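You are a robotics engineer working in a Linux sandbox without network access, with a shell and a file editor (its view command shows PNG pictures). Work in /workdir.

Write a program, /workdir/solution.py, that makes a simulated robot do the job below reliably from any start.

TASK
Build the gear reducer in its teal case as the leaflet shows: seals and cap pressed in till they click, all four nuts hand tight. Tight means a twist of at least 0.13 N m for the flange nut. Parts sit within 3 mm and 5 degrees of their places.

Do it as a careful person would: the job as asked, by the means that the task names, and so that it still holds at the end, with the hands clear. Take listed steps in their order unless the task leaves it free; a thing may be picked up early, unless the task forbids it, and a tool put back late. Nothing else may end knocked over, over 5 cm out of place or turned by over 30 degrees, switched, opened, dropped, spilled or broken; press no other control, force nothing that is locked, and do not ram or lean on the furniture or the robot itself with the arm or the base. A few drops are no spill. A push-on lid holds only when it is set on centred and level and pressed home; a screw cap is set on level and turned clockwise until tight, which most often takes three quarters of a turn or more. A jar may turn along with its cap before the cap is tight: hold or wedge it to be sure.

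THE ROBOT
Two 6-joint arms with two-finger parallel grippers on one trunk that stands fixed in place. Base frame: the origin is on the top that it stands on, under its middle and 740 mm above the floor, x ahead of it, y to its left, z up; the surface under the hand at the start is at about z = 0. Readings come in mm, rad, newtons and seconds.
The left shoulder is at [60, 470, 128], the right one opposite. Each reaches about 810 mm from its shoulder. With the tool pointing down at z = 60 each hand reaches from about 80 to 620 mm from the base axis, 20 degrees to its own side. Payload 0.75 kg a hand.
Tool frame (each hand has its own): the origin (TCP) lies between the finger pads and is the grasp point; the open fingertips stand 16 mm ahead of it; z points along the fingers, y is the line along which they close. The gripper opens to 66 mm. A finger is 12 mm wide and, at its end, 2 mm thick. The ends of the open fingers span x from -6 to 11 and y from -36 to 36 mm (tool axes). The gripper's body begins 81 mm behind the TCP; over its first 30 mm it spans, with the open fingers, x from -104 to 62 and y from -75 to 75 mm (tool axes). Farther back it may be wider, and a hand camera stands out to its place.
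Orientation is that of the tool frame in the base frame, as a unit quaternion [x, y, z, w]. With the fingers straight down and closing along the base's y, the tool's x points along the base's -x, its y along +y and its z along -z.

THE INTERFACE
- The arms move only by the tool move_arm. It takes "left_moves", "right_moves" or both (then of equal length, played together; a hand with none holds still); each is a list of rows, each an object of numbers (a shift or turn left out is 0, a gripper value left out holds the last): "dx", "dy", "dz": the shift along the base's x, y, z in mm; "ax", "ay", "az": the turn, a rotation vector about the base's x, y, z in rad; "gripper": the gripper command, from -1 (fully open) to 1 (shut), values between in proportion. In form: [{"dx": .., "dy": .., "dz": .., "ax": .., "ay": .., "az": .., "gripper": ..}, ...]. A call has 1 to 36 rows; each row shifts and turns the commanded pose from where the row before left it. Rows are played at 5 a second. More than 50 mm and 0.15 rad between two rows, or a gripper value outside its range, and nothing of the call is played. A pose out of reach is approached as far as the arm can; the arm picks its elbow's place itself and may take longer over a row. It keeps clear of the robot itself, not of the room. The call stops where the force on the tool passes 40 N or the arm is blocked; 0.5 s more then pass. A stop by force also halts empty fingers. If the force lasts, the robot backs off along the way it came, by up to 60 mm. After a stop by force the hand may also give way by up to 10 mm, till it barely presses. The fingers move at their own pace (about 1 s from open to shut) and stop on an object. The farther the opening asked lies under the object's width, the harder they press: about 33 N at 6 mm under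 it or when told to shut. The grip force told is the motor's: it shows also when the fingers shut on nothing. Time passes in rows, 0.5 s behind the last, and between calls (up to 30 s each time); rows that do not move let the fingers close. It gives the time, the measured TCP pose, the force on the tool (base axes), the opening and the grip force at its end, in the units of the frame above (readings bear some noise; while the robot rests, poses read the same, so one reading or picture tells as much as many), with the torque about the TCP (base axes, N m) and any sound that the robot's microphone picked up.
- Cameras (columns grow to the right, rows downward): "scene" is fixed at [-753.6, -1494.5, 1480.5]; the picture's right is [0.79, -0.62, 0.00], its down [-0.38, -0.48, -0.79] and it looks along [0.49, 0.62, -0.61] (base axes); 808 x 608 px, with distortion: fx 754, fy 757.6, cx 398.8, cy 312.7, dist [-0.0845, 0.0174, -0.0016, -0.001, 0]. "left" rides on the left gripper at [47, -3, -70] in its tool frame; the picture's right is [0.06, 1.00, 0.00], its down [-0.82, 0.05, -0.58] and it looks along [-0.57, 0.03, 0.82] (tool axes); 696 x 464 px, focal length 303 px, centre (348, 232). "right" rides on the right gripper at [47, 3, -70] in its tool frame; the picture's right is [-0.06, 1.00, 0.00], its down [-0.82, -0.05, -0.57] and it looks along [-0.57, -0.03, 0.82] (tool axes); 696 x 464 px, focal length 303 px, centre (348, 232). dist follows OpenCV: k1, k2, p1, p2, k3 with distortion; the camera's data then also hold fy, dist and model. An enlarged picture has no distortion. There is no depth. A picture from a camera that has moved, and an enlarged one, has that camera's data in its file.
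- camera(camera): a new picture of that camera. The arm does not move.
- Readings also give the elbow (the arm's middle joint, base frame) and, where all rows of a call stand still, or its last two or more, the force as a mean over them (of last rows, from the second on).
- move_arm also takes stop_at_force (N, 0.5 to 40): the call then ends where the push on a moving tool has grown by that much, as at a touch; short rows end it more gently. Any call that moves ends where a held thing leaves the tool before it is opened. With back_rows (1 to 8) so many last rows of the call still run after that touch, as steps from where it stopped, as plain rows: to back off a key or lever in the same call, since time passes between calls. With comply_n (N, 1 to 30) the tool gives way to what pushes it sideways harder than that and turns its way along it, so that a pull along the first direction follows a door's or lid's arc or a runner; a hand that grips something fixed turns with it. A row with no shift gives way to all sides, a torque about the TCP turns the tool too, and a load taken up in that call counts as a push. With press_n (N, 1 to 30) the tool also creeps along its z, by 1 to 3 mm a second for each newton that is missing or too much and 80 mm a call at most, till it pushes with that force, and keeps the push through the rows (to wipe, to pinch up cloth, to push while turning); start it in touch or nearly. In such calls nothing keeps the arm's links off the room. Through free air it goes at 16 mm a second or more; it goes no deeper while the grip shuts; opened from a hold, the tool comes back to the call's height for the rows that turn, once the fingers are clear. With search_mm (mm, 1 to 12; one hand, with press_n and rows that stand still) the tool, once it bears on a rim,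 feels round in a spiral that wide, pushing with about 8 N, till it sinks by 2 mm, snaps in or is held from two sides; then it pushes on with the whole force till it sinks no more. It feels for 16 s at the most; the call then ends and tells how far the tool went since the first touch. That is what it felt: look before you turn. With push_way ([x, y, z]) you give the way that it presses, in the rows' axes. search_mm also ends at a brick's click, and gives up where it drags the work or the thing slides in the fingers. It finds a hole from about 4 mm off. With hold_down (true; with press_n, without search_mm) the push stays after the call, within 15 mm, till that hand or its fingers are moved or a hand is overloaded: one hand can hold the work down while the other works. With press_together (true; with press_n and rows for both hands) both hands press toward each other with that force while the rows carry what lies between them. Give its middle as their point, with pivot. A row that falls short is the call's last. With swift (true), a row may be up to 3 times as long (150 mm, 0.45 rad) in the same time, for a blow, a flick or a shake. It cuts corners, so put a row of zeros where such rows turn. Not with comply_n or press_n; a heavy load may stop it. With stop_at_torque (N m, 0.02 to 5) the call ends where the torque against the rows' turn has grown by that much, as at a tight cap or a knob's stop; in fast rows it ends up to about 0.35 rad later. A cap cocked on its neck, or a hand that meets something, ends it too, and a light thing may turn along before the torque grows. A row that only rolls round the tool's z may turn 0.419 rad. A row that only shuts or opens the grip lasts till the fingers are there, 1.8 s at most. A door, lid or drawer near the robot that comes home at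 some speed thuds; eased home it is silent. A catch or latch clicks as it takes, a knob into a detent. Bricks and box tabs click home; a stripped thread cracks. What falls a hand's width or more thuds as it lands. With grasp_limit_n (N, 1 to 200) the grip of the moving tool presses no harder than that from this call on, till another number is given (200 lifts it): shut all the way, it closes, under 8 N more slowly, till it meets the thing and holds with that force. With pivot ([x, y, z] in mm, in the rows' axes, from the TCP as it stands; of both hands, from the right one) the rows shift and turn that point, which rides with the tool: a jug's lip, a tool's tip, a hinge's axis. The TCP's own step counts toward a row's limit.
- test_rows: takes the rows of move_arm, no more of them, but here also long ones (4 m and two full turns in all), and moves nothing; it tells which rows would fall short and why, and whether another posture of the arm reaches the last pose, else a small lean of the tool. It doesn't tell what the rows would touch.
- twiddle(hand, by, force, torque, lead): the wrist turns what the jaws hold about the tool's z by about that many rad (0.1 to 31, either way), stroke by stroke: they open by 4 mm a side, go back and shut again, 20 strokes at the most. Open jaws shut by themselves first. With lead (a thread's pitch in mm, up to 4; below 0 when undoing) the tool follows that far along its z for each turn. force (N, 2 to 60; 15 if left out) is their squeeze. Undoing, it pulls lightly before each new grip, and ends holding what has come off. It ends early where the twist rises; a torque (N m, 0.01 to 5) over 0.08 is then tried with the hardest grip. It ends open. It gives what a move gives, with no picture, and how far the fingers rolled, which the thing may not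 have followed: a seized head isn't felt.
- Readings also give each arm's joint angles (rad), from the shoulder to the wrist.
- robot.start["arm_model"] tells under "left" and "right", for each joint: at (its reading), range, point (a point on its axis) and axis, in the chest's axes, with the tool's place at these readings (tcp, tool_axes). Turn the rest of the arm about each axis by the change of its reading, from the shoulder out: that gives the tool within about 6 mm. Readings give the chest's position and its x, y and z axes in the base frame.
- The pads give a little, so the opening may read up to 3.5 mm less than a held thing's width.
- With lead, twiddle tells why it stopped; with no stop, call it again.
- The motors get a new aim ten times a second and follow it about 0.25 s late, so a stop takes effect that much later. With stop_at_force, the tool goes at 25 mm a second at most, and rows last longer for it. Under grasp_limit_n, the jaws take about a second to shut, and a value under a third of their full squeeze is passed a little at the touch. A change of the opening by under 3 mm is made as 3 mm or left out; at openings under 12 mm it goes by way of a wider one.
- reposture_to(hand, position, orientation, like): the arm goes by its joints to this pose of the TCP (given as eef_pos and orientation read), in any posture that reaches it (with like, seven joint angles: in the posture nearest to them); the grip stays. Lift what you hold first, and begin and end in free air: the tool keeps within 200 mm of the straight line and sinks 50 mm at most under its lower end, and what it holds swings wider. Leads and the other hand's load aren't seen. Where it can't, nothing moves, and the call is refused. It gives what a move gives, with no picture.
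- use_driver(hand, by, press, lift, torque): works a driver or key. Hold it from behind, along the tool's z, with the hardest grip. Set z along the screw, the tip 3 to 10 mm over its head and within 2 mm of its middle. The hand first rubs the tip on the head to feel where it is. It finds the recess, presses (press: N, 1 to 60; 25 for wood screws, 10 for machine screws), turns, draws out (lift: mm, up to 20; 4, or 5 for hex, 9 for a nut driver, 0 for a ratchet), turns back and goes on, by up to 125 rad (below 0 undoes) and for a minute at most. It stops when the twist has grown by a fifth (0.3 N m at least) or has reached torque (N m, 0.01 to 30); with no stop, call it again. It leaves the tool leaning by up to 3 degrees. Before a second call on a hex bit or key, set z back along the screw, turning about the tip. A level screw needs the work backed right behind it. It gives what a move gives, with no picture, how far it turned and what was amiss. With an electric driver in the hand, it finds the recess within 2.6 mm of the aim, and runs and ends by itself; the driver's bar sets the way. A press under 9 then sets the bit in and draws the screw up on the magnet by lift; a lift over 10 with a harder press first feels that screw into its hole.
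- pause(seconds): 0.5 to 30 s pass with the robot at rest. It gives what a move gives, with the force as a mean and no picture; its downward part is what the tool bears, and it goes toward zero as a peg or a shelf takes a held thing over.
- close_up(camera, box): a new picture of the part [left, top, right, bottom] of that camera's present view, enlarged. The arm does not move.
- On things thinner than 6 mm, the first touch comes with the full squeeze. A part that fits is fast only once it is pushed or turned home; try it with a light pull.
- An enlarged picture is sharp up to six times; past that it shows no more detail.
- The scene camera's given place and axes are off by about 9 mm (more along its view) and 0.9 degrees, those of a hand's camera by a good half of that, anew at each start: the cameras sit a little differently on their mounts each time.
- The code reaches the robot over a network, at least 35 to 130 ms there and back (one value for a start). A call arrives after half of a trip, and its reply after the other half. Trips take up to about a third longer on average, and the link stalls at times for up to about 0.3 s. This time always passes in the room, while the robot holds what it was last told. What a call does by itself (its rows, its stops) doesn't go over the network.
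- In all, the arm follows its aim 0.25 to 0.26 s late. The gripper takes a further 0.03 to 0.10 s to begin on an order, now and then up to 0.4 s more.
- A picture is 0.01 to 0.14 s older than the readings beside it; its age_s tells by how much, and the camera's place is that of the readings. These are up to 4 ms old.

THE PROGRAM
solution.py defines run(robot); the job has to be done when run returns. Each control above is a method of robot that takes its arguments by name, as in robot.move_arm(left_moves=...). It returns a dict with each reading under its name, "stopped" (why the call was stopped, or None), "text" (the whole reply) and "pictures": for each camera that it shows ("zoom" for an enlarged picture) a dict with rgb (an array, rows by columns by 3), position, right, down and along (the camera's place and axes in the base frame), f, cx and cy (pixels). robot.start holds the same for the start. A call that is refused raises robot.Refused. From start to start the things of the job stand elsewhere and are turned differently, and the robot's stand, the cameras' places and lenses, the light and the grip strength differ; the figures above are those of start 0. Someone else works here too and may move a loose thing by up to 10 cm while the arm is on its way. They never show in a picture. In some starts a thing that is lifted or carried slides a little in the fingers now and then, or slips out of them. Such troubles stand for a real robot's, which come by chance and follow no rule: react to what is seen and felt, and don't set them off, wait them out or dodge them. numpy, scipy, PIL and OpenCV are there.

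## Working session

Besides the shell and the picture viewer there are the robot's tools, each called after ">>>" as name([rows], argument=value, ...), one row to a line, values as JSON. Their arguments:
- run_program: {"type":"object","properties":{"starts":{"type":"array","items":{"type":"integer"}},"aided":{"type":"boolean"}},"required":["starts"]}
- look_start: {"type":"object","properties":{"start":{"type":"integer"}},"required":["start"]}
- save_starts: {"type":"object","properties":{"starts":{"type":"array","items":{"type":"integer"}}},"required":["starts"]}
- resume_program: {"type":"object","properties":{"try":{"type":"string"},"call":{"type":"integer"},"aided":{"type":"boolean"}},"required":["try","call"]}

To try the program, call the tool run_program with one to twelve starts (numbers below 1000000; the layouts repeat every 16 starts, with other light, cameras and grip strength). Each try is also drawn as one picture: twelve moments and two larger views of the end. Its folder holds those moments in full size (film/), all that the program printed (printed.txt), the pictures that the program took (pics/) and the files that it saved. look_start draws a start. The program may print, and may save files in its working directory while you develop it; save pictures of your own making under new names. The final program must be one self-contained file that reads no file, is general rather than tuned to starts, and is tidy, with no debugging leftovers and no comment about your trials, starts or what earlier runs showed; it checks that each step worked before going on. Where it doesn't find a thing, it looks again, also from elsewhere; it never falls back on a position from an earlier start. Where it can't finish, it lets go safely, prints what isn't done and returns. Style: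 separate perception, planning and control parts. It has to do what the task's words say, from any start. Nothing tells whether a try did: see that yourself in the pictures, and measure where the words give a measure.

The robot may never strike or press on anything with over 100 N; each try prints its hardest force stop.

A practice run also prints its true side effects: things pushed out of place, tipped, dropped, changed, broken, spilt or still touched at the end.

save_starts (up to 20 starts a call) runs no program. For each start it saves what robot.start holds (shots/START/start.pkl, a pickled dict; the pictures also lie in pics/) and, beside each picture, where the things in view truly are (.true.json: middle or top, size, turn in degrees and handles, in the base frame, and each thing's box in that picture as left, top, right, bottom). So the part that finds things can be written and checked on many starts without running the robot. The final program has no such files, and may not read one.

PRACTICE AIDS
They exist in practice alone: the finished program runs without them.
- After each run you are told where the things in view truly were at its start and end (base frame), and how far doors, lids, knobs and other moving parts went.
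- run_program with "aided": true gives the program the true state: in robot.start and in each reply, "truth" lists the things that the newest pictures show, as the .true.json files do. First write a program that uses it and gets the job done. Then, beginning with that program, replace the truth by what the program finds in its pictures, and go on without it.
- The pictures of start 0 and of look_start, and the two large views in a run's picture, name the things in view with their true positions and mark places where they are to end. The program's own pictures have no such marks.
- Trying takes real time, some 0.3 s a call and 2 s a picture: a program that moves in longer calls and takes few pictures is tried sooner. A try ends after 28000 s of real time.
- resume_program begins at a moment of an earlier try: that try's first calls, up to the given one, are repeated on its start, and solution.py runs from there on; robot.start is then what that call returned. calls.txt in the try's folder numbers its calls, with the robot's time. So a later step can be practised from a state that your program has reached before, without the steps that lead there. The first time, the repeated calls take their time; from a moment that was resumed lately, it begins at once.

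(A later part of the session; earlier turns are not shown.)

```bash
cd /workdir; ls; wc -l src/* dev/devtools.py; tail -3 /tmp/mem.txt; sort -k2 -n /tmp/mem.txt | tail -2; ps aux | grep -v grep | head -30; ls runs | tail -12
```

```text
__pycache__
dev
lay.py
pics
runs
shots
solution.py
src
start0
   124 src/a_geometry.py
   112 src/b_edges.py
    60 src/c_arm.py
    68 src/d_shapes.py
   390 src/d_zparts.py
   188 src/e_vision.py
    83 src/f_calibration.py
   155 src/g_scene.py
   165 src/g_survey.py
   268 src/h_plan.py
   244 src/k_hand.py
   107 src/l_cell.py
   375 src/m_skills.py
   213 src/n_job.py
    83 dev/devtools.py
  2635 total
12:50:09 374 0.94
12:50:39 424 1.55
12:51:09 378 0.94
11:53:07 2374 4.78
11:53:37 2384 8.75
USER       PID %CPU %MEM    VSZ   RSS TTY      STAT START   TIME COMMAND
root         1  0.3  0.3  66168 14012 ?        S<Ll 06:04   1:32 /process_api --firecracker-init --addr 0.0.0.0:2024 --max-ws-buffer-size 32768 --block-local-connections --log-vsock-port 5002 --control-vsock-port 5001 --listen-vsock-port 2024 --tcp-readiness-only --auth-required
root         2  0.0  0.0      0     0 ?        S    06:04   0:00 [kthreadd]
root         3  0.0  0.0      0     0 ?        S    06:04   0:00 [pool_workqueue_release]
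root         4  0.0  0.0      0     0 ?        I<   06:04   0:00 [kworker/R-rcu_gp]
root         5  0.0  0.0      0     0 ?        I<   06:04   0:00 [kworker/R-sync_wq]
root         6  0.0  0.0      0     0 ?        I<   06:04   0:00 [kworker/R-kvfree_rcu_reclaim]
root         7  0.0  0.0      0     0 ?        I<   06:04   0:00 [kworker/R-slub_flushwq]
root         8  0.0  0.0      0     0 ?        I<   06:04   0:00 [kworker/R-netns]
root        10  0.0  0.0      0     0 ?        I<   06:04   0:00 [kworker/0:0H-kblockd]
root        13  0.0  0.0      0     0 ?        I<   06:04   0:00 [kworker/R-mm_percpu_wq]
root        14  0.0  0.0      0     0 ?        S    06:04   0:00 [ksoftirqd/0]
root        15  0.0  0.0      0     0 ?        I    06:04   0:02 [rcu_preempt]
root        16  0.0  0.0      0     0 ?        S    06:04   0:00 [rcu_exp_par_gp_kthread_worker/0]
root        17  0.0  0.0      0     0 ?        S    06:04   0:00 [rcu_exp_gp_kthread_worker]
root        18  0.0  0.0      0     0 ?        S    06:04   0:00 [migration/0]
root        19  0.0  0.0      0     0 ?        I<   06:04   0:00 [kworker/R-vmap_drain]
root        20  0.0  0.0      0     0 ?        I<   06:04   0:00 [kworker/R-vmap_drain_helpers]
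root        21  0.0  0.0      0     0 ?        S    06:04   0:00 [cpuhp/0]
root        22  0.0  0.0      0     0 ?        S    06:04   0:00 [cpuhp/1]
root        23  0.0  0.0      0     0 ?        S    06:04   0:00 [migration/1]
root        24  0.0  0.0      0     0 ?        S    06:04   0:00 [ksoftirqd/1]
root        26  0.0  0.0      0     0 ?        I<   06:04   0:00 [kworker/1:0H-kblockd]
root        27  0.0  0.0      0     0 ?        S    06:04   0:00 [kdevtmpfs]
root        28  0.0  0.0      0     0 ?        I<   06:04   0:00 [kworker/R-inet_frag_wq]
root        29  0.0  0.0      0     0 ?        I    06:04   0:00 [rcu_tasks_kthread]
root        30  0.0  0.0      0     0 ?        I    06:04   0:00 [rcu_tasks_rude_kthread]
root        31  0.0  0.0      0     0 ?        I<   06:04   0:00 [kworker/R-cgroup_pidlist_destroy]
root        32  0.0  0.0      0     0 ?        S    06:04   0:00 [kauditd]
root        33  0.0  0.0      0     0 ?        S<   06:04   0:00 [pr/ttyS0]
040_start16
040_start18
041_start0
042_start1
043_start16
043_start18
043_start19
043_start20
043_start22
043_start25
043_start28
043_start29
```

```bash
cd /workdir; cat src/n_job.py; cat dev/devtools.py; cat dev/b.sh dev/build.sh dev/n.sh
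```

```text
# ======================================================================================
# CONTROL: the leaflet's steps
# ======================================================================================

ATTEMPTS = 8
MESHING = tuple(np.array([0, 0.5, 0.25, -0.25]) * 2 * np.pi / PINION.fold)
KEYING = tuple(rad([0, 0, 3, -3, 6, -6]))
NUT_TRAVEL = 7.5                # how far a nut's thread takes it down


@dataclass
class Step:
    """A part and its seat, which is given in the case's frame."""
    name: str
    part: Part
    seat: Seat
    spans: tuple = ()           # the openings at which the fingertips can press on it
    clicks: bool = False


def at(y, z, x=0.0):
    return pose([x, y, z])


STEPS = [
    Step("large bearing in the case", LARGE_BEARING, Seat(at(OUTPUT, 17), (6.9,), 3), (36,)),
    Step("layshaft's bearing in the case", SMALL_BEARING, Seat(at(LAY, 17), (6.9,), 3), (24, 16)),
    Step("pinion's bearing in the case", SMALL_BEARING, Seat(at(INPUT, 17), (6.9,), 3), (24, 16)),
    Step("hollow shaft", HOLLOW_SHAFT, Seat(at(OUTPUT, 18), (11,))),
    Step("wheel", WHEEL, Seat(at(OUTPUT, 32), (74, 19), keyed=True, hosts=(HOLLOW_SHAFT,), twists=KEYING)),
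    Step("sleeve", SLEEVE, Seat(at(OUTPUT, 58), (48,), 2)),
    Step("layshaft", LAYSHAFT, Seat(at(LAY, 18), (13, 10), twists=MESHING)),
    Step("input pinion", PINION, Seat(at(INPUT, 18), (16, 10), twists=MESHING)),
    Step("gasket", GASKET, Seat(at(0, 67.5), release=37.5, keyed=True, by_eye=True)),
    Step("cover", COVER, Seat(at(0, 69.5), (33.5, 5.5), keyed=True, hosts=(LAYSHAFT, PINION, GASKET))),
    Step("large bearing in the cover", LARGE_BEARING, Seat(at(OUTPUT, 75.5), (30.5,), 12, hosts=(COVER,)), (36,)),
    Step("layshaft's bearing in the cover", SMALL_BEARING, Seat(at(LAY, 75.5), (17,), 12, hosts=(COVER,)), (22,)),
    Step("pinion's bearing in the cover", SMALL_BEARING, Seat(at(INPUT, 75.5), (46.5,), 12, hosts=(COVER,)), (22,)),
    Step("small seal", SMALL_SEAL, Seat(at(INPUT, 86.5), (35.5,), 3, hosts=(COVER,)), (24,), clicks=True),
    Step("cap", CAP, Seat(at(LAY, 86.5), release=3.5, hosts=(COVER,), by_eye=True), (16,), clicks=True),
    Step("large seal", LARGE_SEAL, Seat(at(OUTPUT, 87.5), (18.5,), 2, hosts=(COVER,)), (35,), clicks=True),
    *(Step(f"nut {number}", NUT, Seat(at(y, 85.5, x), (17.5,), NUT_TRAVEL, hosts=(COVER,)))
      for number, (x, y) in enumerate(STUDS, 1)),
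]


class Job:
    """Works through the steps, checks each one and mends what went wrong."""

    def __init__(self, robot):
        self.cell, self.bench = Cell(robot), None
        self.todo, self.surveys = list(STEPS), 0

    def _take_stock(self, views):
        take_stock(views, self.bench, [step.part for step in self.todo], [arm.shoulder for arm in self.cell.arms.values()])
        self.surveys += 1
        note("STOCK", [(item.part.name, item.place.round().tolist(), np.round(getattr(item, "why", 0), 2).tolist()) for item in self.bench.loose])

    def look_round(self):
        views = self.cell.look_round()
        robot = [Item(MAST, pose([-10, 0, 0]))] + [Item(PEDESTAL, pose(arm.shoulder * (1, 1, 0))) for arm in self.cell.arms.values()]
        self.bench = Bench(self.cell.case, robot)
        self._take_stock(views)

    def look_again(self):
        self._take_stock(self.cell.sweep_again(self.surveys))

    def _seat(self, step):
        """A step's seat in the base frame."""
        frame = self.bench.case.pose @ step.seat.pose
        if step.part is WHEEL:
            shaft = self.bench.fitted_one(HOLLOW_SHAFT)
            find_key(self.cell, shaft)
            frame[:3, :3] = shaft.pose[:3, :3]
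        hosts = tuple(item for item in self.bench.fitted if item.part in step.seat.hosts)
        return replace(step.seat, pose=frame, hosts=hosts)

    def _reach_for(self, part, seat):
        """A hand that stands over a part of this kind and has a way to move it."""
        items = [item for item in self.bench.loose if item.part is part]
        items = [item for item in items if self.bench.on_case(item)] or items
        for _ in range(3):
            hold = plan_move(self.bench, self.cell.arms, items, seat)
            if hold is None:
                raise Missing(f"no {part.name} is within reach")
            note("PLAN", part.name, hold.item.place, hold.side, hold.grip.toll, np.degrees([*hold.slant, hold.taken, hold.set_down]), round(hold.merit), hold.seat is seat)
            carrier, items = Carrier(self.cell, self.bench, hold), [hold.item]
            if carrier.approach():
                break
        return carrier

    def _move_part(self, carrier):
        """Carries out one move. A part that does not go in twice is put back."""
        carrier.pick()
        for last in (False, True):
            try:
                carrier.insert()
                return carrier.let_go()
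            except Slipped:
                raise
            except Trouble:
                if last:
                    carrier.put_back()
                    raise
                carrier.hand.rise(max(10.0, carrier.seat.entry + 20 - carrier.height))

    def _fetch(self, part, seat):
        """Brings a part to a seat, by way of the table if no hand can do it in one move."""
        for _ in range(3):
            carrier = self._reach_for(part, seat)
            try:
                self._move_part(carrier)
            except Slipped:
                self.bench.loose.remove(carrier.item)
                carrier.hand.grip(carrier.grip.width + 6)
                carrier.hand.rise(max(20.0, CLEAR_LEVEL - carrier.hand.aim[2, 3]))
                raise
            if carrier.seat is seat:
                self.bench.loose.remove(carrier.item)
                return carrier.item
        raise Trouble(f"the {part.name} does not get to its place")

    def _is_home(self, step, item, seen):
        miss = difference(seen, item.pose)
        if step.part is GASKET:
            return length(miss[:2]) < 2 and miss[2] < 25
        return length(miss[:2]) < 2 and miss[2] < (2.4 if step.spans else 3.0 if step.part is COVER else 5.5) and length(miss[3:5]) < rad(4.2)

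    def _secure(self, step, item, seat, clicks):
        """Presses or screws a part home as far as it needs that. Gives whether it is home, and where it was last seen."""
        pressed = None
        for force in (14, 20, 28, None):
            seen = inspect(self.cell, self.bench, item, seat.entry)
            if seen is None or length((seen - item.pose)[:2, 3]) > 2.5:
                return False, seen
            if step.part is NUT:
                if seen[2, 3] > item.place[2] + seat.entry - 3:
                    return False, seen
                item.pose[:3, :3] = turn(heading(seen[:3, 0]) * Z)
                if force and Fastener(self.cell, self.bench, item, float(np.clip(seen[2, 3] - item.place[2], 0, NUT_TRAVEL))).run():
                    seen = inspect(self.cell, self.bench, item, seat.entry)
                    return seen is not None and seen[2, 3] < item.place[2] + 3, seen
            elif not step.clicks and self._is_home(step, item, seen):
                return True, seen
            elif force and step.spans:
                pressed = press(self.cell, self.bench, item, step.spans, 35 if step.clicks else force, pressed)
                if step.clicks and self.cell.link.clicks > clicks:
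                    return True, seen
            else:
                break
        return False, seen

    def _attempt(self, step, clicks):
        """One go at a step. Tells whether its part is home."""
        seat = self._seat(step)
        try:
            item = self._fetch(step.part, seat)
        except Slipped as trouble:
            print(f"{step.name}: {trouble}")
            item = Item(step.part, seat.pose.copy())
        self.bench.fitted.append(item)
        home, seen = False, None
        try:
            home, seen = self._secure(step, item, seat, clicks)
        finally:
            if not home:
                self.bench.fitted.remove(item)
        if home:
            return True
        if seen is None:
            raise Missing(f"the {step.part.name} is not in its place")
        self.bench.loose.append(Item(step.part, seen))
        return False

    def do(self, step):
        clicks = self.cell.link.clicks
        for _ in range(ATTEMPTS):
            try:
                if self._attempt(step, clicks):
                    return
            except Trouble as trouble:
                print(f"{step.name}: {trouble}")
                note("TROUBLE", repr(trouble))
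                if isinstance(trouble, Missing):
                    self.look_again()
        raise Hopeless(f"the {step.part.name} could not be fitted")

    def build(self):
        if self.bench is None:
            self.look_round()
        while self.todo:
            note(begin(self))
            self.do(self.todo[0])
            del self.todo[0]

    def stand_clear(self):
        for hand in (self.cell.active, *self.cell.hands.values()):
            try:
                self.cell.park(hand)
            except Trouble as trouble:
                print(trouble)


def run(robot):
    job = Job(robot)
    try:
        job.build()
    except (Trouble, Hopeless) as reason:
        print(f"Stopped: {reason}. Not done: {', '.join(step.name for step in job.todo)}.")
    else:
        print("The gear reducer is built.")
    job.stand_clear()

# ---- development only
import pickle, time, sys, traceback, os
np.set_printoptions(precision=2, suppress=True, linewidth=200)
DEV = dict(pics=0, tag='', cell=None, calls=0, t0=time.time(), T={})
PARTS = {v.name: v for v in list(globals().values()) if isinstance(v, Part)}
NAMES={'small ball bearing':SMALL_BEARING,'large ball bearing':LARGE_BEARING,'small oil seal':SMALL_SEAL,'large oil seal':LARGE_SEAL,'blind cap':CAP,'spacer sleeve':SLEEVE,'hollow output shaft':HOLLOW_SHAFT,'input pinion shaft':PINION,'layshaft gear':LAYSHAFT,'bronze output wheel':WHEEL,'green gasket':GASKET,'gear case cover':COVER,'flange nut':NUT}
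def note(*words):
    if words == (None,): return
    cell = DEV['cell']
    with open('notes.txt', 'a') as f:
        print('%4.0f %4.0f c%d p%d' % (time.time() - DEV['t0'], cell.link.readings['clock'] if cell else 0, DEV['calls'], DEV['pics']), *words, file=f)
def deg(d): return np.r_[d[:3], np.degrees(d[3:])]
def thin(view):
    return dict(jpg=cv2.imencode('.jpg', view.rgb, [1, 97, cv2.IMWRITE_JPEG_SAMPLING_FACTOR, cv2.IMWRITE_JPEG_SAMPLING_FACTOR_444])[1], f=view.f, centre=view.centre, read=view.read, pose=view.pose, side=view.side, tool_read=view.tool_read, tool=view.tool, opening=view.opening)
_look, _init, _fit_shape = Hand._view, Cell.__init__, fit_shape
def look(self, *a, **k):
    view = _look(self, *a, **k); view.number = DEV['pics']
    with open('views.pkl', 'ab') as f:
        pickle.dump(dict(thin(view), wide=view.rgb.shape[1] > 1000, n=DEV['pics'], tag=DEV['tag'], case=self.calibration.case(), state=self.calibration.state, truth=DEV.get('truth')), f)
    return view
def fit_shape(views, shape, *a, **k):
    fit = _fit_shape(views, shape, *a, **k)
    for view in views if isinstance(views, list) else [views]:
        if hasattr(view, 'number'):
            with open('fits.pkl', 'ab') as f:
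                pickle.dump((view.number, getattr(shape, 'name', 'case'), fit.matched, fit.share, fit.pose, view.project(seen_outline(view, shape, fit.pose).points).astype(np.float32)), f)
    return fit
_move = Link.move
def call(self, **k):
    stopped = _move(self, **k); r = self.readings; DEV['calls'] += 1
    with open('replies.txt', 'a') as f:
        print('#%d' % DEV['calls'], {a: (len(b) if 'moves' in a else b) for a, b in k.items()}, '\n', '\n'.join(l for l in r['text'].split('\n') if not l.startswith('truth')), file=f)
    extra = [l for l in r['text'].split('\n') if l.strip() and not l.startswith(('clock', 'left_', 'right_', 'chest', 'left joints', 'right joints', 'truth', 'stops so far', 'stopped in'))]
    if extra or stopped: note('  >>', stopped, ' | '.join(extra)[:400])
    DEV['now'] = r.get('truth')
    return stopped
def picture(self, camera, box=None):
    reply = self.robot.camera(camera=camera) if box is None else self.robot.close_up(camera=camera, box=box)
    DEV['calls'] += 1; DEV['pics'] += 1; DEV['now'] = DEV['truth'] = reply.get('truth')
    for t in DEV['truth'] or []: DEV['T'][(t['name'], tuple(t['centre']))] = t
    return reply["pictures"][camera if box is None else "zoom"]
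def init(self, robot):
    _init(self, robot); DEV['cell'] = self
Hand._view, Link.move, Link.picture, Cell.__init__ = look, call, picture, init
def tell(part=None, within=110):
    near = DEV['cell'].case[:3, 3]
    if not DEV.get('now'): return
    note('TRUTH', '; '.join('%s %s t%s y%s z%s' % (t['name'], (np.array(t['centre'][:2]) - near[:2]).round(), t['tilt'], t['yaw'], t['foot_top_z']) for t in DEV['now'] or [] if (part is None or NAMES.get(t['name']) is part) and length(np.array(t['centre'][:2]) - near[:2]) < within))
class Saver(pickle.Pickler):
    def persistent_id(self, o):
        if isinstance(o, Part): return ('part', o.name)
        if isinstance(o, Link): return ('link',)
        if isinstance(o, Step): return ('step', [s.name for s in STEPS].index(o.name))
        if isinstance(o, Grip): return next(('grip', p.name, i) for p in PARTS.values() for i, g in enumerate([*p.grips, *p.side_grips]) if g is o)
class Loader(pickle.Unpickler):
    def persistent_load(self, k): return self.link if k[0] == 'link' else STEPS[k[1]] if k[0] == 'step' else PARTS[k[1]] if k[0] == 'part' else [*PARTS[k[1]].grips, *PARTS[k[1]].side_grips][k[2]]
    def find_class(self, m, n): return globals()[n] if n in globals() and not m.startswith('numpy') else super().find_class(m, n)
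def checkpoint(state, name=''):
    import types; m = types.ModuleType(__name__); m.__dict__.update(globals()); sys.modules[__name__] = m
    with open('ck_%d.pkl' % DEV['calls'], 'wb') as f: Saver(f).dump((state, DEV['cell'], DEV['calls'], DEV['pics'], DEV['cell'].link.readings['clock']))
    note('CHECKPOINT', name, DEV['calls'])
def restore(robot):
    if robot.start['clock'] < 0.5: return None
    with open(open('/workdir/dev/resume.txt').read().strip(), 'rb') as f:
        loader = Loader(f); loader.link = Link(robot); state, DEV['cell'], DEV['calls'], DEV['pics'], clock = loader.load()
    for h in DEV['cell'].hands.values(): h.__dict__.setdefault('sag', np.zeros(6))
    note('RESUMED', clock, robot.start['clock']); return state
def begin(job):
    DEV['tag'] = job.todo[0].name; checkpoint(job, job.todo[0].name)
    if job.todo[0].name == STOP: raise Hopeless('dev stop')
STOP = None
def run(robot):
    job = restore(robot)
    if job is None: DEV['tag'] = 'round'; job = Job(robot)
    try: job.build()
    except (Trouble, Hopeless) as reason:
        note('GAVE UP', repr(reason)); print('Stopped:', reason, job.todo[0].name)
    except Exception:
        note('CRASH', traceback.format_exc()); print('crash', job.todo[0].name)
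    else: note('BUILT'); print('built')
    pickle.dump((job.cell.calibration.state, job.cell.calibration.covariance, job.cell.calibration.rough_case), open('cal.pkl', 'wb'))
    job.stand_clear()
#!/bin/bash
# dev build: src + devtools + experiment
cd /workdir; dev/build.sh dev/devtools.py "$@" && python3 -m pyflakes solution.py 2>/dev/null | grep -v 'redefinition\|imported but' | head
#!/bin/bash
# usage: build.sh [extra files appended]
cd /workdir
cat src/*.py "$@" > solution.py
python3 -m py_compile solution.py && wc -l solution.py
#!/bin/bash
# n.sh run from_regex [lines] : notes from first match
awk -v p="$2" '$0~p{f=1} f' /workdir/runs/$1/notes.txt | head -${3:-60} | sed 's/  */ /g; s/ from plan.*//; s/^ [0-9]* [0-9]* //' | cut -c1-${4:-170}
```

```bash
cd /workdir; cat src/m_skills.py
```

```text
# ======================================================================================
# CONTROL: carrying parts
# ======================================================================================

# Where a part is tried, one after the other, when it does not enter its seat.
PECKS = np.vstack([np.zeros((3, 3)), (0.5 + 0.1 * np.arange(15))[:, None] * radial(2.4 * np.arange(15))])
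# The openings asked for a pinch that is too light to buckle the gasket, from its width downward.
LIGHT_PINCHES = (0.4, 0.1, -0.1, -0.2, -0.2, -0.25, -0.25, -0.3, -0.3, -0.35, -0.35, -0.4)
PLAINLY_SEEN = 0.45


def around(points, margin):
    return np.vstack([points + margin * way for way in (X, -X, Y, -Y)])


def case_offset(view, bench):
    """The small motion that takes the case to where it appears from the arm's present posture."""
    fit = measure_assembly(view, bench)
    note("case seen", round(fit.share, 2), fit.matched, deg(difference(fit.pose, bench.case.pose)))
    return fit.pose @ inverse(bench.case.pose) if fit.share > 0.35 and fit.matched > 60 else np.eye(4)


class Carrier:
    """A hand that takes one part to a seat."""

    def __init__(self, cell, bench, hold):
        self.bench, self.hold = bench, hold
        self.item, self.part, self.seat, self.grip = hold.item, hold.item.part, hold.seat, hold.grip
        self.hand = cell.take(hold.side)
        self.grasp, self.spin = hold.grasp, hold.set_down - hold.taken
        self.in_hand, self.holding = inverse(self.grasp), False
        self.target, self.offset, self.aside = None, np.eye(4), np.zeros(3)

    @property
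    def pose(self):
        return self.hand.tool @ self.in_hand

    @property
    def pads(self):
        """The point of the part that lies between the fingertips."""
        return carry(self.grasp, FINGERTIPS)

    # ---- picking up

    @property
    def at_part(self):
        return self.item.pose @ self.grasp

    def _over(self, height):
        """The tool's pose with its fingertips so far from touching the part."""
        return raised(self.at_part, (self.part.height - self.grip.low if self.item.upright else 18) + height)

    def _sight(self, reach):
        view = self.hand.look(around(self.item.hull, reach + 4))
        if self.bench.on_case(self.item):
            fit = measure_on_case(view, self.part, self.bench.uncovered(self.item), self.item.pose, 0)
        else:
            fit = measure_on_table(view, self.item, reach)
        note("sight", self.part.name, round(fit.share, 2), deg(difference(fit.pose, self.item.pose)))
        if fit.share < PLAINLY_SEEN:
            raise Missing(f"the {self.part.name} is not where it was")
        if self.part in (PINION, LAYSHAFT):
            teeth_turned = heading((inverse(self.item.pose) @ fit.pose)[:3, 0])
            self.grasp, self.spin = pose(axes=turn(-teeth_turned * Z)) @ self.grasp, self.spin + teeth_turned
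        self.item.pose = fit.pose

    def approach(self):
        """Goes over the part and measures it. Tells whether it stands as the plan took it to."""
        self.hand.travel(within_reach(self.hand.arm, self._over(35)), CLEAR_LEVEL, opening=WIDEST)
        self.hand.grip(WIDEST)
        planned = self.at_part
        self._sight(9)
        change = difference(self.at_part, planned)
        return length(change[:3]) < 8 and length(change[3:]) < rad(6)

    def _straddle(self):
        """Brings the open fingers round the part."""
        hand, grip = self.hand, self.grip
        for _ in range(4):
            hand.move(self._over(14), pace=20)
            hand.grip(WIDEST)
            self._sight(3)
            hand.move(self._over(5), pace=10, opening=grip.width + 2 * grip.room)
            hand.settle(self._over(5), sideways=1.5, upward=2.5)
            if hand.descend(self.at_part):
                return
            note("STALLED", deg(difference(hand.tool, self.at_part)))
        raise Missing(f"the fingers do not get round the {self.part.name}")

    def _pinch_lightly(self):
        for margin in LIGHT_PINCHES:
            self.hand.grip(self.grip.width + 6.5)
            self.hand.grip(self.grip.width + margin)
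            note("pinch", margin, self.hand.opening, self.hand.squeeze)
            if self.hand.squeeze > 1.1 and self.hand.opening < self.grip.width + 0.3:
                return

    def pick(self):
        hand = self.hand
        self._straddle()
        note("at grasp", deg(difference(hand.tool, self.at_part)))
        if self.part is GASKET:
            self._pinch_lightly()
        else:
            hand.grip(0)
        note("gripped", hand.opening, self.grip.width)
        self.in_hand = inverse(hand.tool) @ self.item.pose
        self.in_hand[1, 3] += (carry(inverse(self.grasp), self.pads) - carry(self.in_hand, self.pads))[1]
        self.holding = True
        self.check_grip()
        hand.rise(max(30.0, self.seat.pose[2, 3] + self.seat.entry + 15 - self.item.place[2]) if self.bench.on_case(self.item) else 30.0)

    @property
    def has_part(self):
        return self.holding and -5 < self.hand.opening - self.grip.width < 3

    def check_grip(self):
        if not self.has_part:
            raise Slipped(f"the {self.part.name} is not between the fingers")

    def measure(self):
        """Measures the part in the fingers."""
        self.check_grip()
        view = self.hand.look(around(carry(self.pose, self.part.hull), 7))
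        fit = measure_in_hand(view, self.part, self.pose, self.part is GASKET or self.hold.slant[1] != 0)
        note("in hand", round(fit.share, 2), fit.matched, deg(difference(inverse(view.tool) @ fit.pose, self.in_hand)), deg(difference(inverse(view.tool) @ fit.pose, inverse(self.grasp))))
        if fit.share > 0.35:
            self.in_hand = inverse(view.tool) @ fit.pose
        elif self.part is GASKET:
            raise Slipped("the gasket is not between the fingers")

    # ---- setting down

    def _measure_case(self):
        if self.bench.on_case(Item(self.part, self.target)):
            view = self.hand.look()
            if self.part is not GASKET:
                view.hide(carry(self.pose, self.part.hull))
            self.offset = case_offset(view, self.bench)

    def _goal(self, height):
        return shifted(self.offset @ self.target, height * Z + self.aside) @ inverse(self.in_hand)

    def _go(self, height, **options):
        """Moves the part to a height above its seat."""
        self.hand.move(self._goal(height), point=self.in_hand[:3, 3], **options)
        note("   go %.1f" % height, self.aside[:2], deg(difference(self.pose, self.offset @ self.target)), self.hand.force)

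    @property
    def height(self):
        return (self.pose - self.offset @ self.target)[2, 3]

    @property
    def off_centre(self):
        """How far sideways the part's worst point is from where it is to go."""
        ends = self.part.hull[self.part.hull[:, 2] < 1] if self.seat.keyed else np.zeros((1, 3))
        return np.linalg.norm((carry(self.pose, ends) - carry(self.offset @ self.target, ends))[:, :2], axis=1).max()

    def bring(self, target, entry):
        """Carries the part to just above the height at which it meets its seat."""
        hand = self.hand
        self.target, self.offset, self.aside = target, np.eye(4), np.zeros(3)
        self.measure()
        hang = max((tool[2, 3] - carry(tool @ self.in_hand, self.part.hull)[:, 2].min() for tool in (hand.tool, self._goal(0))))
        hand.travel(within_reach(hand.arm, self._goal(entry + 60)), CLEAR_LEVEL - TIP + hang, pace=40)
        for height, pace in ((entry + 16, 12), (entry + 9, 8)):
            self.measure()
            self._measure_case()
            self._go(height, pace=pace)

    def _pass_rim(self, rim, free):
        """Lowers the part lightly, at one place after the other, until it sinks past a rim."""
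        target, aside, twists = self.target, self.aside, self.seat.twists
        for attempt, peck in enumerate(PECKS):
            self.target, self.aside = spun(target, twists[attempt % len(twists)]), aside + peck
            if attempt or self.height > rim + 6:
                self._go(rim + 4, pace=5, touch=not free)
            if attempt % 2:
                self.measure()
            self._go(rim - 3.5, pace=2.5, touch=True)
            if self.height < rim - 1.6:
                note("ENTERED", rim, attempt)
                return
        raise Trouble(f"the {self.part.name} does not enter its place")

    def _centre(self, height):
        """Sets the part at a height again and again until it stands well centred there."""
        for attempt in range(14):
            self._go(height + 6, pace=5)
            self._go(height, pace=3, touch=True)
            self.measure()
            note("centre", attempt, self.off_centre, self.height)
            if self.off_centre < 0.8 + 0.05 * attempt and self.height < height + 2.5:
                return
        raise Trouble(f"the {self.part.name} does not come to stand over its place")

    def insert(self):
        seat = self.seat
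        self.bring(spun(seat.pose, self.spin), seat.entry)
        if seat.by_eye:
            self._centre(seat.release)
            return
        for index, rim in enumerate(seat.rims):
            self._pass_rim(rim, free=index == 0)
        for deeper in (0, 2, 4):
            if self.height > seat.release + 1.2:
                self._go(seat.release - deeper, pace=4, touch=True)
        self.measure()

    def let_go(self):
        """Opens as far as there is room and lifts the fingers clear. The part is then taken to be at its target."""
        hand, grip = self.hand, self.grip
        clearance = self.bench.clearance([self.item])
        fitting = (gap for gap in np.arange(grip.ease, 2, -1) if clearance(carry(hand.tool, hand_points(grip.width + 2 * gap))) > 1)
        hand.grip(grip.width + 2 * next(fitting, 2.0))
        self.holding, self.item.pose = False, self.target
        self.withdraw()

    def withdraw(self):
        self.hand.rise(max(30.0, self.item.hull[:, 2].max() + 30 - self.hand.aim[2, 3],
                           self.bench.on_case(self.item) * (STUD_TOP + 25 - self.hand.aim[2, 3])))

    def put_back(self):
        """Lifts the part out of wherever it is and sets it down where it came from."""
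        self.hand.rise(max(10.0, STUD_TOP + 25 - self.pose[2, 3]))
        self.bring(self.item.pose, 0)
        self._go(0, pace=3, touch=True)
        self.let_go()


# ======================================================================================
# CONTROL: checking, pressing and tightening
# ======================================================================================


def inspect(cell, bench, item, highest):
    """Where a part that should be at its place in the case truly is, or None if it is not seen there from any side."""
    for swing in (0.0, 0.9, -0.9):
        hand = cell.view_of(carry(item.pose, item.part.height * Z), swing)
        offset = case_offset(hand.look(), bench)
        view = hand.look(around(item.hull, 12))
        fit = measure_on_case(view, item.part, bench.uncovered(item), offset @ item.pose, highest)
        note("INSPECT", item.part.name, round(fit.share, 2), fit.matched, deg(difference(fit.pose, offset @ item.pose)))
        note(tell(item.part))
        if fit.share > PLAINLY_SEEN:
            return inverse(offset) @ fit.pose
    return None


def press(cell, bench, item, spans, force, avoid=None):
    """Presses on a part with both fingertips. Gives the pose in which it did."""
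    plan = plan_press(bench, cell.arms, item, spans, avoid)
    if plan is None:
        raise Trouble(f"no hand gets at the {item.part.name} to press it")
    side, goal, span = plan
    hand = cell.take(side)
    hand.travel(within_reach(hand.arm, raised(goal, 60)), CLEAR_LEVEL, opening=WIDEST)
    goal = case_offset(hand.look(), bench) @ goal
    hand.move(raised(goal, 26), pace=15, opening=span)
    hand.move(raised(goal, 18), pace=8)
    hand.move(raised(goal, -2), pace=4, touch=True)
    note("touched", side, span, deg(difference(hand.tool, goal)), hand.force)
    hand.bear_down(force)
    hand.move(raised(goal, 25), raised(goal, 60), pace=12)
    return goal


def find_key(cell, shaft):
    """Looks round the hollow shaft for its key, and turns the shaft's frame to it."""
    hand = cell.take("right")
    inward = heading(hand.arm.shoulder - shaft.place)

    def look_from(direction):
        facing = inward + np.clip(wrap(direction - inward), -2.7, 2.7) + np.pi
        stand = within_reach(hand.arm, pose(shaft.place + (shaft.part.height + 35) * Z, tool_axes(facing)))
        hand.travel(stand, stand[2, 3], opening=WIDEST)
        score, frame = measure_key(hand.look(around(carry(shaft.pose, [10 * Z, 75 * Z]), 22)), shaft.pose)
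        note("key", round(score, 3), round(np.degrees(heading(frame[:3, 0])) + 90, 1))
        return score, frame

    for swing in rad([0, 80, 150, 40, -40, -80, -150, -115, 115]):
        score, frame = look_from(inward + swing)
        if score > 0.14:
            score, frame = look_from(heading(frame[:3, 0]))
            if score > 0.15:
                shaft.pose = frame
                return
    raise Trouble("the hollow shaft's key is not seen")


class Fastener:
    """A hand that runs a nut down its stud, stroke by stroke, and tightens it."""
    PITCH, FLAT, OPEN = 1.5, np.pi / 3, 30.0
    TIGHT = 0.25

    def __init__(self, cell, bench, nut, travel):
        self.grip, self.height = NUT.grips[0], travel
        plan = plan_strokes(cell.arms, nut.place + travel * Z)
        if plan is None:
            raise Hopeless("no hand can turn a nut on one of the studs")
        side, self.lean, self.half = plan
        self.hand, self.foot = cell.take(side), nut.place
        self.outward = heading(self.foot - self.hand.arm.shoulder)
        self.flats = heading(nut.pose[:3, 0]) + self.grip.facings[0]
        self.hand.travel(within_reach(self.hand.arm, raised(self._at(self.outward), 55)), CLEAR_LEVEL, opening=WIDEST)
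        self.foot = carry(case_offset(self.hand.look(), bench), self.foot)
        self.idle = 0.0             # the twist read while the nut turns freely
        note("strokes", side, np.degrees([self.lean, self.half]))

    @property
    def facing(self):
        return self.outward + wrap(heading(self.hand.tool[:3, 1]) - np.pi / 2 - self.outward)

    def _at(self, facing, lower=0.0):
        return pose(self.foot + (self.height - lower) * Z) @ grasp_pose(self.grip, facing, self.lean)

    def _arc(self, start, end, lower=0.0):
        count = int(abs(end - start) / 0.13) + 1
        return [self._at(start + (end - start) * share, lower * share) for share in np.arange(1, count + 1) / count]

    def _stroke_start(self):
        """The facing farthest anticlockwise at which the pads lie on two flats."""
        return self.flats + self.FLAT * np.floor((self.outward + self.half + 0.2 - self.flats) / self.FLAT)

    def _take_hold(self):
        """Swings the open fingers back round the nut and closes them on its flats."""
        hand = self.hand
        for _ in range(4):
            start = self._stroke_start()
            hand.move(*self._arc(self.facing, start))
            hand.settle(self._at(start), sideways=1.5)
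            width = hand.grip(0)
            if 14 < width < 19.3:
                return start
            note("nut width", width)
            hand.grip(self.OPEN)
            self.height = max(-1.0, self.height + (2 if width > 19 else -3))
        raise Trouble("the fingers find no nut on the stud")

    def _twist(self):
        """Turns the gripped nut on in small steps. Tells whether it stands a tight nut's twist."""
        start = self.facing
        for angle in start - 0.04 * np.arange(1, 12):
            self.hand.move(self._at(angle), touch=True)
            note("   twist", round(start - angle, 2), round(start - self.facing, 3), self.hand.torque, self.idle, self.hand.opening)
            if self.hand.torque[2] - self.idle > self.TIGHT:
                self.hand.move(self._at(self.facing), touch=True)
                return True
        return False

    def run(self):
        """Turns the nut until it is tight. Tells whether it got so."""
        hand, turned = self.hand, 0.0
        hand.move(raised(self._at(self._stroke_start()), 16), pace=20, opening=self.OPEN)
        hand.move(self._at(self._stroke_start()), pace=6)
        try:
            while turned < 55:
                start, end = self._take_hold(), self.outward - self.half
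                lower = self.PITCH * (start - end) / (2 * np.pi) + (2.5 if turned < 4 else 0)
                stopped = hand.move(*self._arc(start, end, lower), touch=True, stop_at_torque=0.25)
                tight = stopped and self._twist()
                if not stopped:
                    self.idle = hand.torque[2]
                self.flats, swept = self.facing, max(0.3, start - self.facing)
                self.height = max(0.0, self.height - self.PITCH * swept / (2 * np.pi))
                turned += swept
                note("turned %.1f" % turned, hand.tool[:3, 3] - self.foot, hand.opening, hand.force, hand.torque, bool(stopped))
                hand.grip(self.OPEN)
                if tight:
                    return True
            return False
        finally:
            hand.grip(self.OPEN)
            hand.rise(45)
```

```bash
cd /workdir; cat src/k_hand.py src/l_cell.py
```

```text
# ======================================================================================
# CONTROL: the arms
# ======================================================================================

ROW_KEYS = ("dx", "dy", "dz", "ax", "ay", "az")
WIDEST = 66.0
FINGERTIPS = np.array([PAD, 0, TIP])
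# How widely each joint's resting place scatters from move to move.
SCATTER = np.array([1.7, 1.5, 4.0, 1.9, 3.5, 2.4]) / 1000
# Joint steps too small to be worth starting: the other joints make up for them.
STICKING = np.array([0.4, 13.0, 1.0, 1.0, 0.8, 1.5]) / 1000


class Trouble(Exception):
    """Something did not work as it should, and may be tried again."""


class Missing(Trouble):
    """A part is not where it was thought to be."""


class Slipped(Trouble):
    """A part has left the fingers."""


class Hopeless(Exception):
    """The job cannot be finished."""


def joint_play(arm, q):
    """Half the play that friction leaves between each joint and its command."""
    span = length((arm.tool(q)[:3, 3] - arm.shoulder)[:2])
    return np.array([2.6, 2 + 0.03 * span, 6.5, 3.2, 2.5, 2.4]) / 1000


class Link:
    """The robot with its newest readings and a count of the clicks that it has heard."""

    def __init__(self, robot):
        self.robot, self.readings, self.clicks = robot, robot.start, 0

    def move(self, **arguments):
        """Plays one call. Gives why it was stopped or refused, or None."""
        try:
            self.readings = self.robot.move_arm(**arguments)
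        except self.robot.Refused as refusal:
            return f"refused: {refusal}"
        sounds = " ".join(line for line in self.readings["text"].splitlines() if line.startswith("heard"))
        self.clicks += "snap" in sounds or "click" in sounds
        return self.readings["stopped"]

    def picture(self, camera, box=None):
        reply = self.robot.camera(camera=camera) if box is None else self.robot.close_up(camera=camera, box=box)
        return reply["pictures"][camera if box is None else "zoom"]


class Hand:
    """An arm with its gripper and camera. Its goals are true poses of the tool."""

    def __init__(self, link, side, calibration):
        self.link, self.side, self.calibration = link, side, calibration
        self.arm = calibration.arms[side]
        self.lose_course()
        self.camera = View(link.readings["pictures"][side], side, self.read, self.opening)

    def _reading(self, name):
        return self.link.readings[f"{self.side}_{name}"]

    @property
    def read(self):
        return pose(self._reading("eef_pos"), Rotation.from_quat(self._reading("orientation")).as_matrix())

    @property
    def tool(self):
        return self.calibration.tool(self.side, self.read)

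    @property
    def opening(self):
        return self._reading("gripper_width")

    @property
    def force(self):
        return np.array(self._reading("wrist_force"))

    @property
    def torque(self):
        return np.array(self._reading("torque"))

    @property
    def squeeze(self):
        return self._reading("gripper_force")

    # ---- pictures

    def _view(self, picture):
        return self.calibration.place(View(picture, self.side, self.read, self.opening))

    def look(self, points=None):
        """A picture, enlarged to hold these points if any are given."""
        if points is None:
            return self._view(self.link.picture(self.side))
        camera, size = self.camera, np.array(self.camera.rgb.shape[1::-1])
        camera.pose = self.tool @ self.calibration.mount(camera)
        pixels = np.clip(camera.project(points), 0, size)
        half = size / 2 * np.clip((np.ptp(pixels, axis=0) / size).max(), 1 / 6, 1)
        middle = np.clip((pixels.min(0) + pixels.max(0)) / 2, half, size - half)
        return self._view(self.link.picture(self.side, [int(edge) for edge in np.r_[middle - half, middle + half]]))

    def look_wide(self):
        """All that lies under and ahead of the hand, enlarged twice."""
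        height, width = self.camera.rgb.shape[:2]
        return self._view(side_by_side(*(self.link.picture(self.side, [left, 0, left + width // 2, height // 2])
                                         for left in (0, width // 2))))

    # ---- where the joints rest, their scatter apart

    def lose_course(self):
        self.course, self.doubt = self.arm.solve(self.read), np.full(6, 0.02 ** 2)
        self.bearing = np.zeros(6)      # the way that each joint last moved
        self.sag = np.zeros(6)          # how far each joint's command lies beyond it, play apart

    def correct_course(self):
        """A Kalman step with the readings of a hand that touches nothing."""
        surprise = self.arm.solve(self.read) - self.course
        doubt = np.maximum(self.doubt, surprise ** 2 - 4 * SCATTER ** 2)
        gain = doubt / (doubt + SCATTER ** 2)
        self.course, self.sag, self.doubt = self.course + gain * surprise, self.sag - gain * surprise, doubt * (1 - gain)

    @property
    def aim(self):
        """Where the tool would rest if it touched nothing."""
        return self.calibration.tool(self.side, self.arm.tool(self.course))

    # ---- motions

    def _joint_path(self, goals, pace, point):
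        """Joint angles, row by row, along straight legs. A wide turn follows the joints' own way."""
        path, start = [], self.arm.tool(self.course)
        for goal in goals:
            end = self.calibration.reading_for(self.side, goal)
            q_start, q_end = self.arm.solve(start), self.arm.solve(end)
            step, roll = difference(end, start), abs(q_end - q_start)[5]
            count = int(np.ceil(max(length(step[:3]) / pace, max(length(step[3:]), roll) / 0.135, 1e-6)))
            for share in np.arange(1, count + 1) / count:
                tool = nudged(start, share * step)
                if max(length(step[3:]), roll) > 0.6:
                    tool[:3, :3] = self.arm.tool(q_start + share * (q_end - q_start))[:3, :3]
                path.append(self.arm.solve(within_reach(self.arm, tool, 5, point)))
            start = end
        return path

    def _rows(self, path, point):
        """Rows that lead the joints along a path, taking up their play where they turn back."""
        now, bearing, moving = self.course, self.bearing, np.zeros(6, bool)
        rows, command = [], self.arm.tool(now + self.sag + bearing * joint_play(self.arm, now))
        for q in path:
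            going = np.ones(6, bool)
            for joint in (1, 2, 3, 0, 4, 5):
                step = q[joint] - now[joint]
                going[joint] = abs(step) > STICKING[joint] or moving[joint] and step * bearing[joint] > 0
                if not going[joint]:
                    q = self.arm.with_joints_held(q, now, ~going, point)
            bearing = np.where(going, np.sign(q - now), bearing)
            now, moving, last = q, moving | going, command
            command = self.arm.tool(now + self.sag + bearing * joint_play(self.arm, now))
            step = difference(command, last)
            count = int(np.ceil(max(length(step[:3]) / 49.5, length(step[3:]) / 0.148, 1e-6)))
            rows += [dict(zip(ROW_KEYS, map(float, step / count))) for _ in range(count)]
        self.doubt = self.doubt + (0.025 * length(now - self.course)) ** 2 + (0.25 * SCATTER) ** 2
        self.doubt += (0.15 * (bearing - self.bearing) * joint_play(self.arm, now)) ** 2
        self.course, self.bearing = now, bearing
        return rows

    def play(self, rows, **options):
        """Plays rows. Gives why they were stopped, or None."""
        for first in range(0, len(rows), 36):
            stopped = self.link.move(**{f"{self.side}_moves": rows[first:first + 36]}, **options)
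            if stopped:
                self.lose_course()
                if "left the tool" in stopped:
                    raise Slipped(f"the {self.side} hand has lost its part")
                return stopped
        return None

    def move(self, *goals, point=FINGERTIPS, pace=45.0, opening=None, touch=False, **options):
        """Moves through the goals. 'point' rides on the tool and is kept on its course most exactly."""
        rows = self._rows(self._joint_path(goals, pace, point), point) + [{"dz": 0.0}] * 2
        if opening is not None:
            rows[0]["gripper"] = self._grip_value(opening)
        stopped = self.play(rows, **options)
        if not (stopped or touch):
            self.correct_course()
        return stopped

    def travel(self, goal, level, **options):
        """Goes up to a level, across and down to the goal."""
        ends = [within_reach(self.arm, raised(end, level - end[2, 3])) for end in (self.aim, goal) if end[2, 3] < level - 5]
        if self.move(*ends, goal, **options):
            raise Trouble(f"the {self.side} arm was stopped on its way")

    def rise(self, height):
        """Goes straight up, gently at first."""
        aim = self.aim
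        self.move(raised(aim, min(12.0, height)), raised(aim, height), pace=12)

    def settle(self, goal, point=FINGERTIPS, sideways=1.0, upward=1.5, tries=3):
        """Moves in free air until a point that rides on the tool is where the goal puts it."""
        for _ in range(tries):
            miss = carry(goal, point) - carry(self.tool, point)
            if length(miss[:2]) < sideways and abs(miss[2]) < upward:
                return
            self.move(goal, point=point, pace=12)

    def above(self, goal):
        return (carry(self.tool, FINGERTIPS) - carry(goal, FINGERTIPS))[2]

    def descend(self, goal):
        """Lowers the fingers to where they may touch something. Tells whether they got there."""
        self.move(goal, pace=7, touch=True)
        if 1.0 < abs(self.above(goal)) < 4:
            self.move(raised(goal, -0.8 * self.above(goal)), touch=True)
        return self.above(goal) < 1.8

    def bear_down(self, force):
        """Pushes down harder and harder, up to a force or a click, and eases off."""
        depth, clicks = 0.0, self.link.clicks
        while self.link.clicks == clicks and self.force[2] < force and depth < 1.8 * force:
            step = float(np.clip(0.7 * (force - self.force[2]), 3, 12))
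            if self.play([{"dz": -step / 3}] * 3 + [{"dz": 0.0}] * 2):
                return
            depth += step
            note("   bear", depth, self.force, self.tool[:3, 3])
        if depth:
            self.play([{"dz": depth / 4}] * 4)

    @staticmethod
    def _grip_value(opening):
        return float(np.clip(1 - 2 * opening / WIDEST, -1, 1))

    def grip(self, opening):
        """Sets the fingers and waits for them."""
        self.play([{"gripper": self._grip_value(opening)}])
        return self.opening

# ======================================================================================
# CONTROL: looking round and calibrating
# ======================================================================================

CLEAR_LEVEL = 165.0
# Where each hand stops to look at the bench, and how far it leans forward there.
SWEEPS = {"left": [(380, 140, 0.15), (250, 130, -0.03), (110, 150, -0.1), (250, 340, -0.08), (440, 340, 0.0)],
          "right": [(390, -130, 0.15), (250, -120, -0.03), (110, -140, -0.1), (150, -340, -0.1), (280, -400, -0.05),
                    (380, -290, 0.0), (440, -420, 0.0), (540, -330, 0.15)]}


class Cell:
    """The two hands and what is known of their surroundings."""

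    def __init__(self, robot):
        self.link = Link(robot)
        chest = np.array(robot.start["chest position"])
        self.arms = {side: Kinematics(robot.start["arm_model"][side], chest) for side in SIDES}
        self.calibration = Calibration(self.arms)
        self.hands = {side: Hand(self.link, side, self.calibration) for side in SIDES}
        self.active = self.hands["left"]

    @property
    def case(self):
        return self.calibration.case()

    def park(self, hand):
        """Takes a hand to its own side, out of the other one's way."""
        goal = pose([330, hand.arm.shoulder[1] * 0.88, 260], tool_axes(0))
        if length(difference(goal, hand.tool)[:3]) > 30:
            hand.travel(goal, CLEAR_LEVEL + 30)

    def take(self, side):
        """Gives one hand the bench."""
        self.park(self.hands["left" if side == "right" else "right"])
        self.active = self.hands[side]
        return self.active

    def view_of(self, target, swing):
        """Brings a hand to where its camera looks down on a point."""
        stands = {side: viewpoint(hand, target, max(175.0, 240 - target[2]), swing) for side, hand in self.hands.items()}
        hand = self.take(max(stands, key=lambda side: lean_of(stands[side]) + 0.2 * (side == self.active.side)))
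        hand.travel(stands[hand.side], CLEAR_LEVEL - 15)
        hand.grip(WIDEST)
        return hand

    def calibrate_fingers(self, hand):
        for index, opening in enumerate((WIDEST, 48, 32)):
            hand.grip(opening)
            view = hand.look(carry(hand.tool, [[20, -48, TIP], [-30, 48, 0]]))
            fit = fit_fingers(view, 0 if index else 14)
            if fit.share < 0.5 or not self.calibration.learn_fingers(view, fit):
                raise Hopeless(f"the {hand.side} camera does not show its fingers as expected")

    def sweep(self, hand, variant=0):
        """Pictures of one half of the bench from high up. Each variant looks from other places."""
        views = []
        for x, y, lean in SWEEPS[hand.side]:
            stand = pose([x, y, 290], tool_axes(0, lean))
            if variant:
                other = pose(stand[:3, 3] + 40 * radial(2.4 * variant), tool_axes(0.3 * (-1) ** variant, lean))
                stand = other if reachable(hand.arm, other) else stand
            hand.travel(within_reach(hand.arm, stand), CLEAR_LEVEL, opening=WIDEST)
            views.append(hand.look_wide())
        return views

    def sweep_again(self, variant):
        """New pictures of the whole bench."""
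        sides = sorted(SIDES, key=lambda side: side != self.active.side)
        return [view for side in sides for view in self.sweep(self.take(side), variant)]

    def calibrate_arm(self, hand, spins):
        """Looks at the empty case in several postures and learns the arm's errors from it."""
        learned = 0
        postures = [(250, 0, 0), (235, -0.9, 0.1), (250, -0.4, 0.45), (235, 0.9, 0.1), (300, 0.4, -0.15), (225, 0, 0.2)]
        for distance, swing, lean in postures:
            hand.travel(viewpoint(hand, carry(self.case, [0, -12, 40]), distance, swing, lean), CLEAR_LEVEL - 25)
            view = hand.look()
            if learned:
                start = best_shifts(view, empty_case, self.case, 8, 2)[0]
                fit = fit_shape(view, empty_case, start, spread(10, 3), [4, 3, 2, 1.5, 1, 1])
            else:
                fit = search_case(view, self.case, spins, 60 if len(spins) > 1 else 36)
                if len(spins) > 1 and fit.share > 0.42:
                    self.calibration.rough_case = pose(self.case[:3, 3], turn(heading(fit.pose[:3, 0]) * Z))
            learned += fit.share > 0.42 and self.calibration.learn_case(view, fit)
            note("case", hand.side, round(fit.share, 2), learned)
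        if learned < 3:
            raise Hopeless(f"the {hand.side} camera does not find the case")

    def look_round(self):
        """Calibrates both arms and gives pictures of the whole bench."""
        views = []
        for side in SIDES:
            hand = self.take(side)
            views += self.sweep(hand)
            self.calibrate_fingers(hand)
        rough = spot_case([self.calibration.place(view) for view in views])
        if rough is None:
            raise Hopeless("the case is not in sight")
        self.calibration.rough_case = pose(rough)
        for side, spins in (("right", np.arange(0, 2 * np.pi, rad(15))), ("left", [0.0])):
            hand = self.take(side)
            hand.grip(WIDEST)
            self.calibrate_arm(hand, spins)
        return [self.calibration.place(view) for view in views]
```

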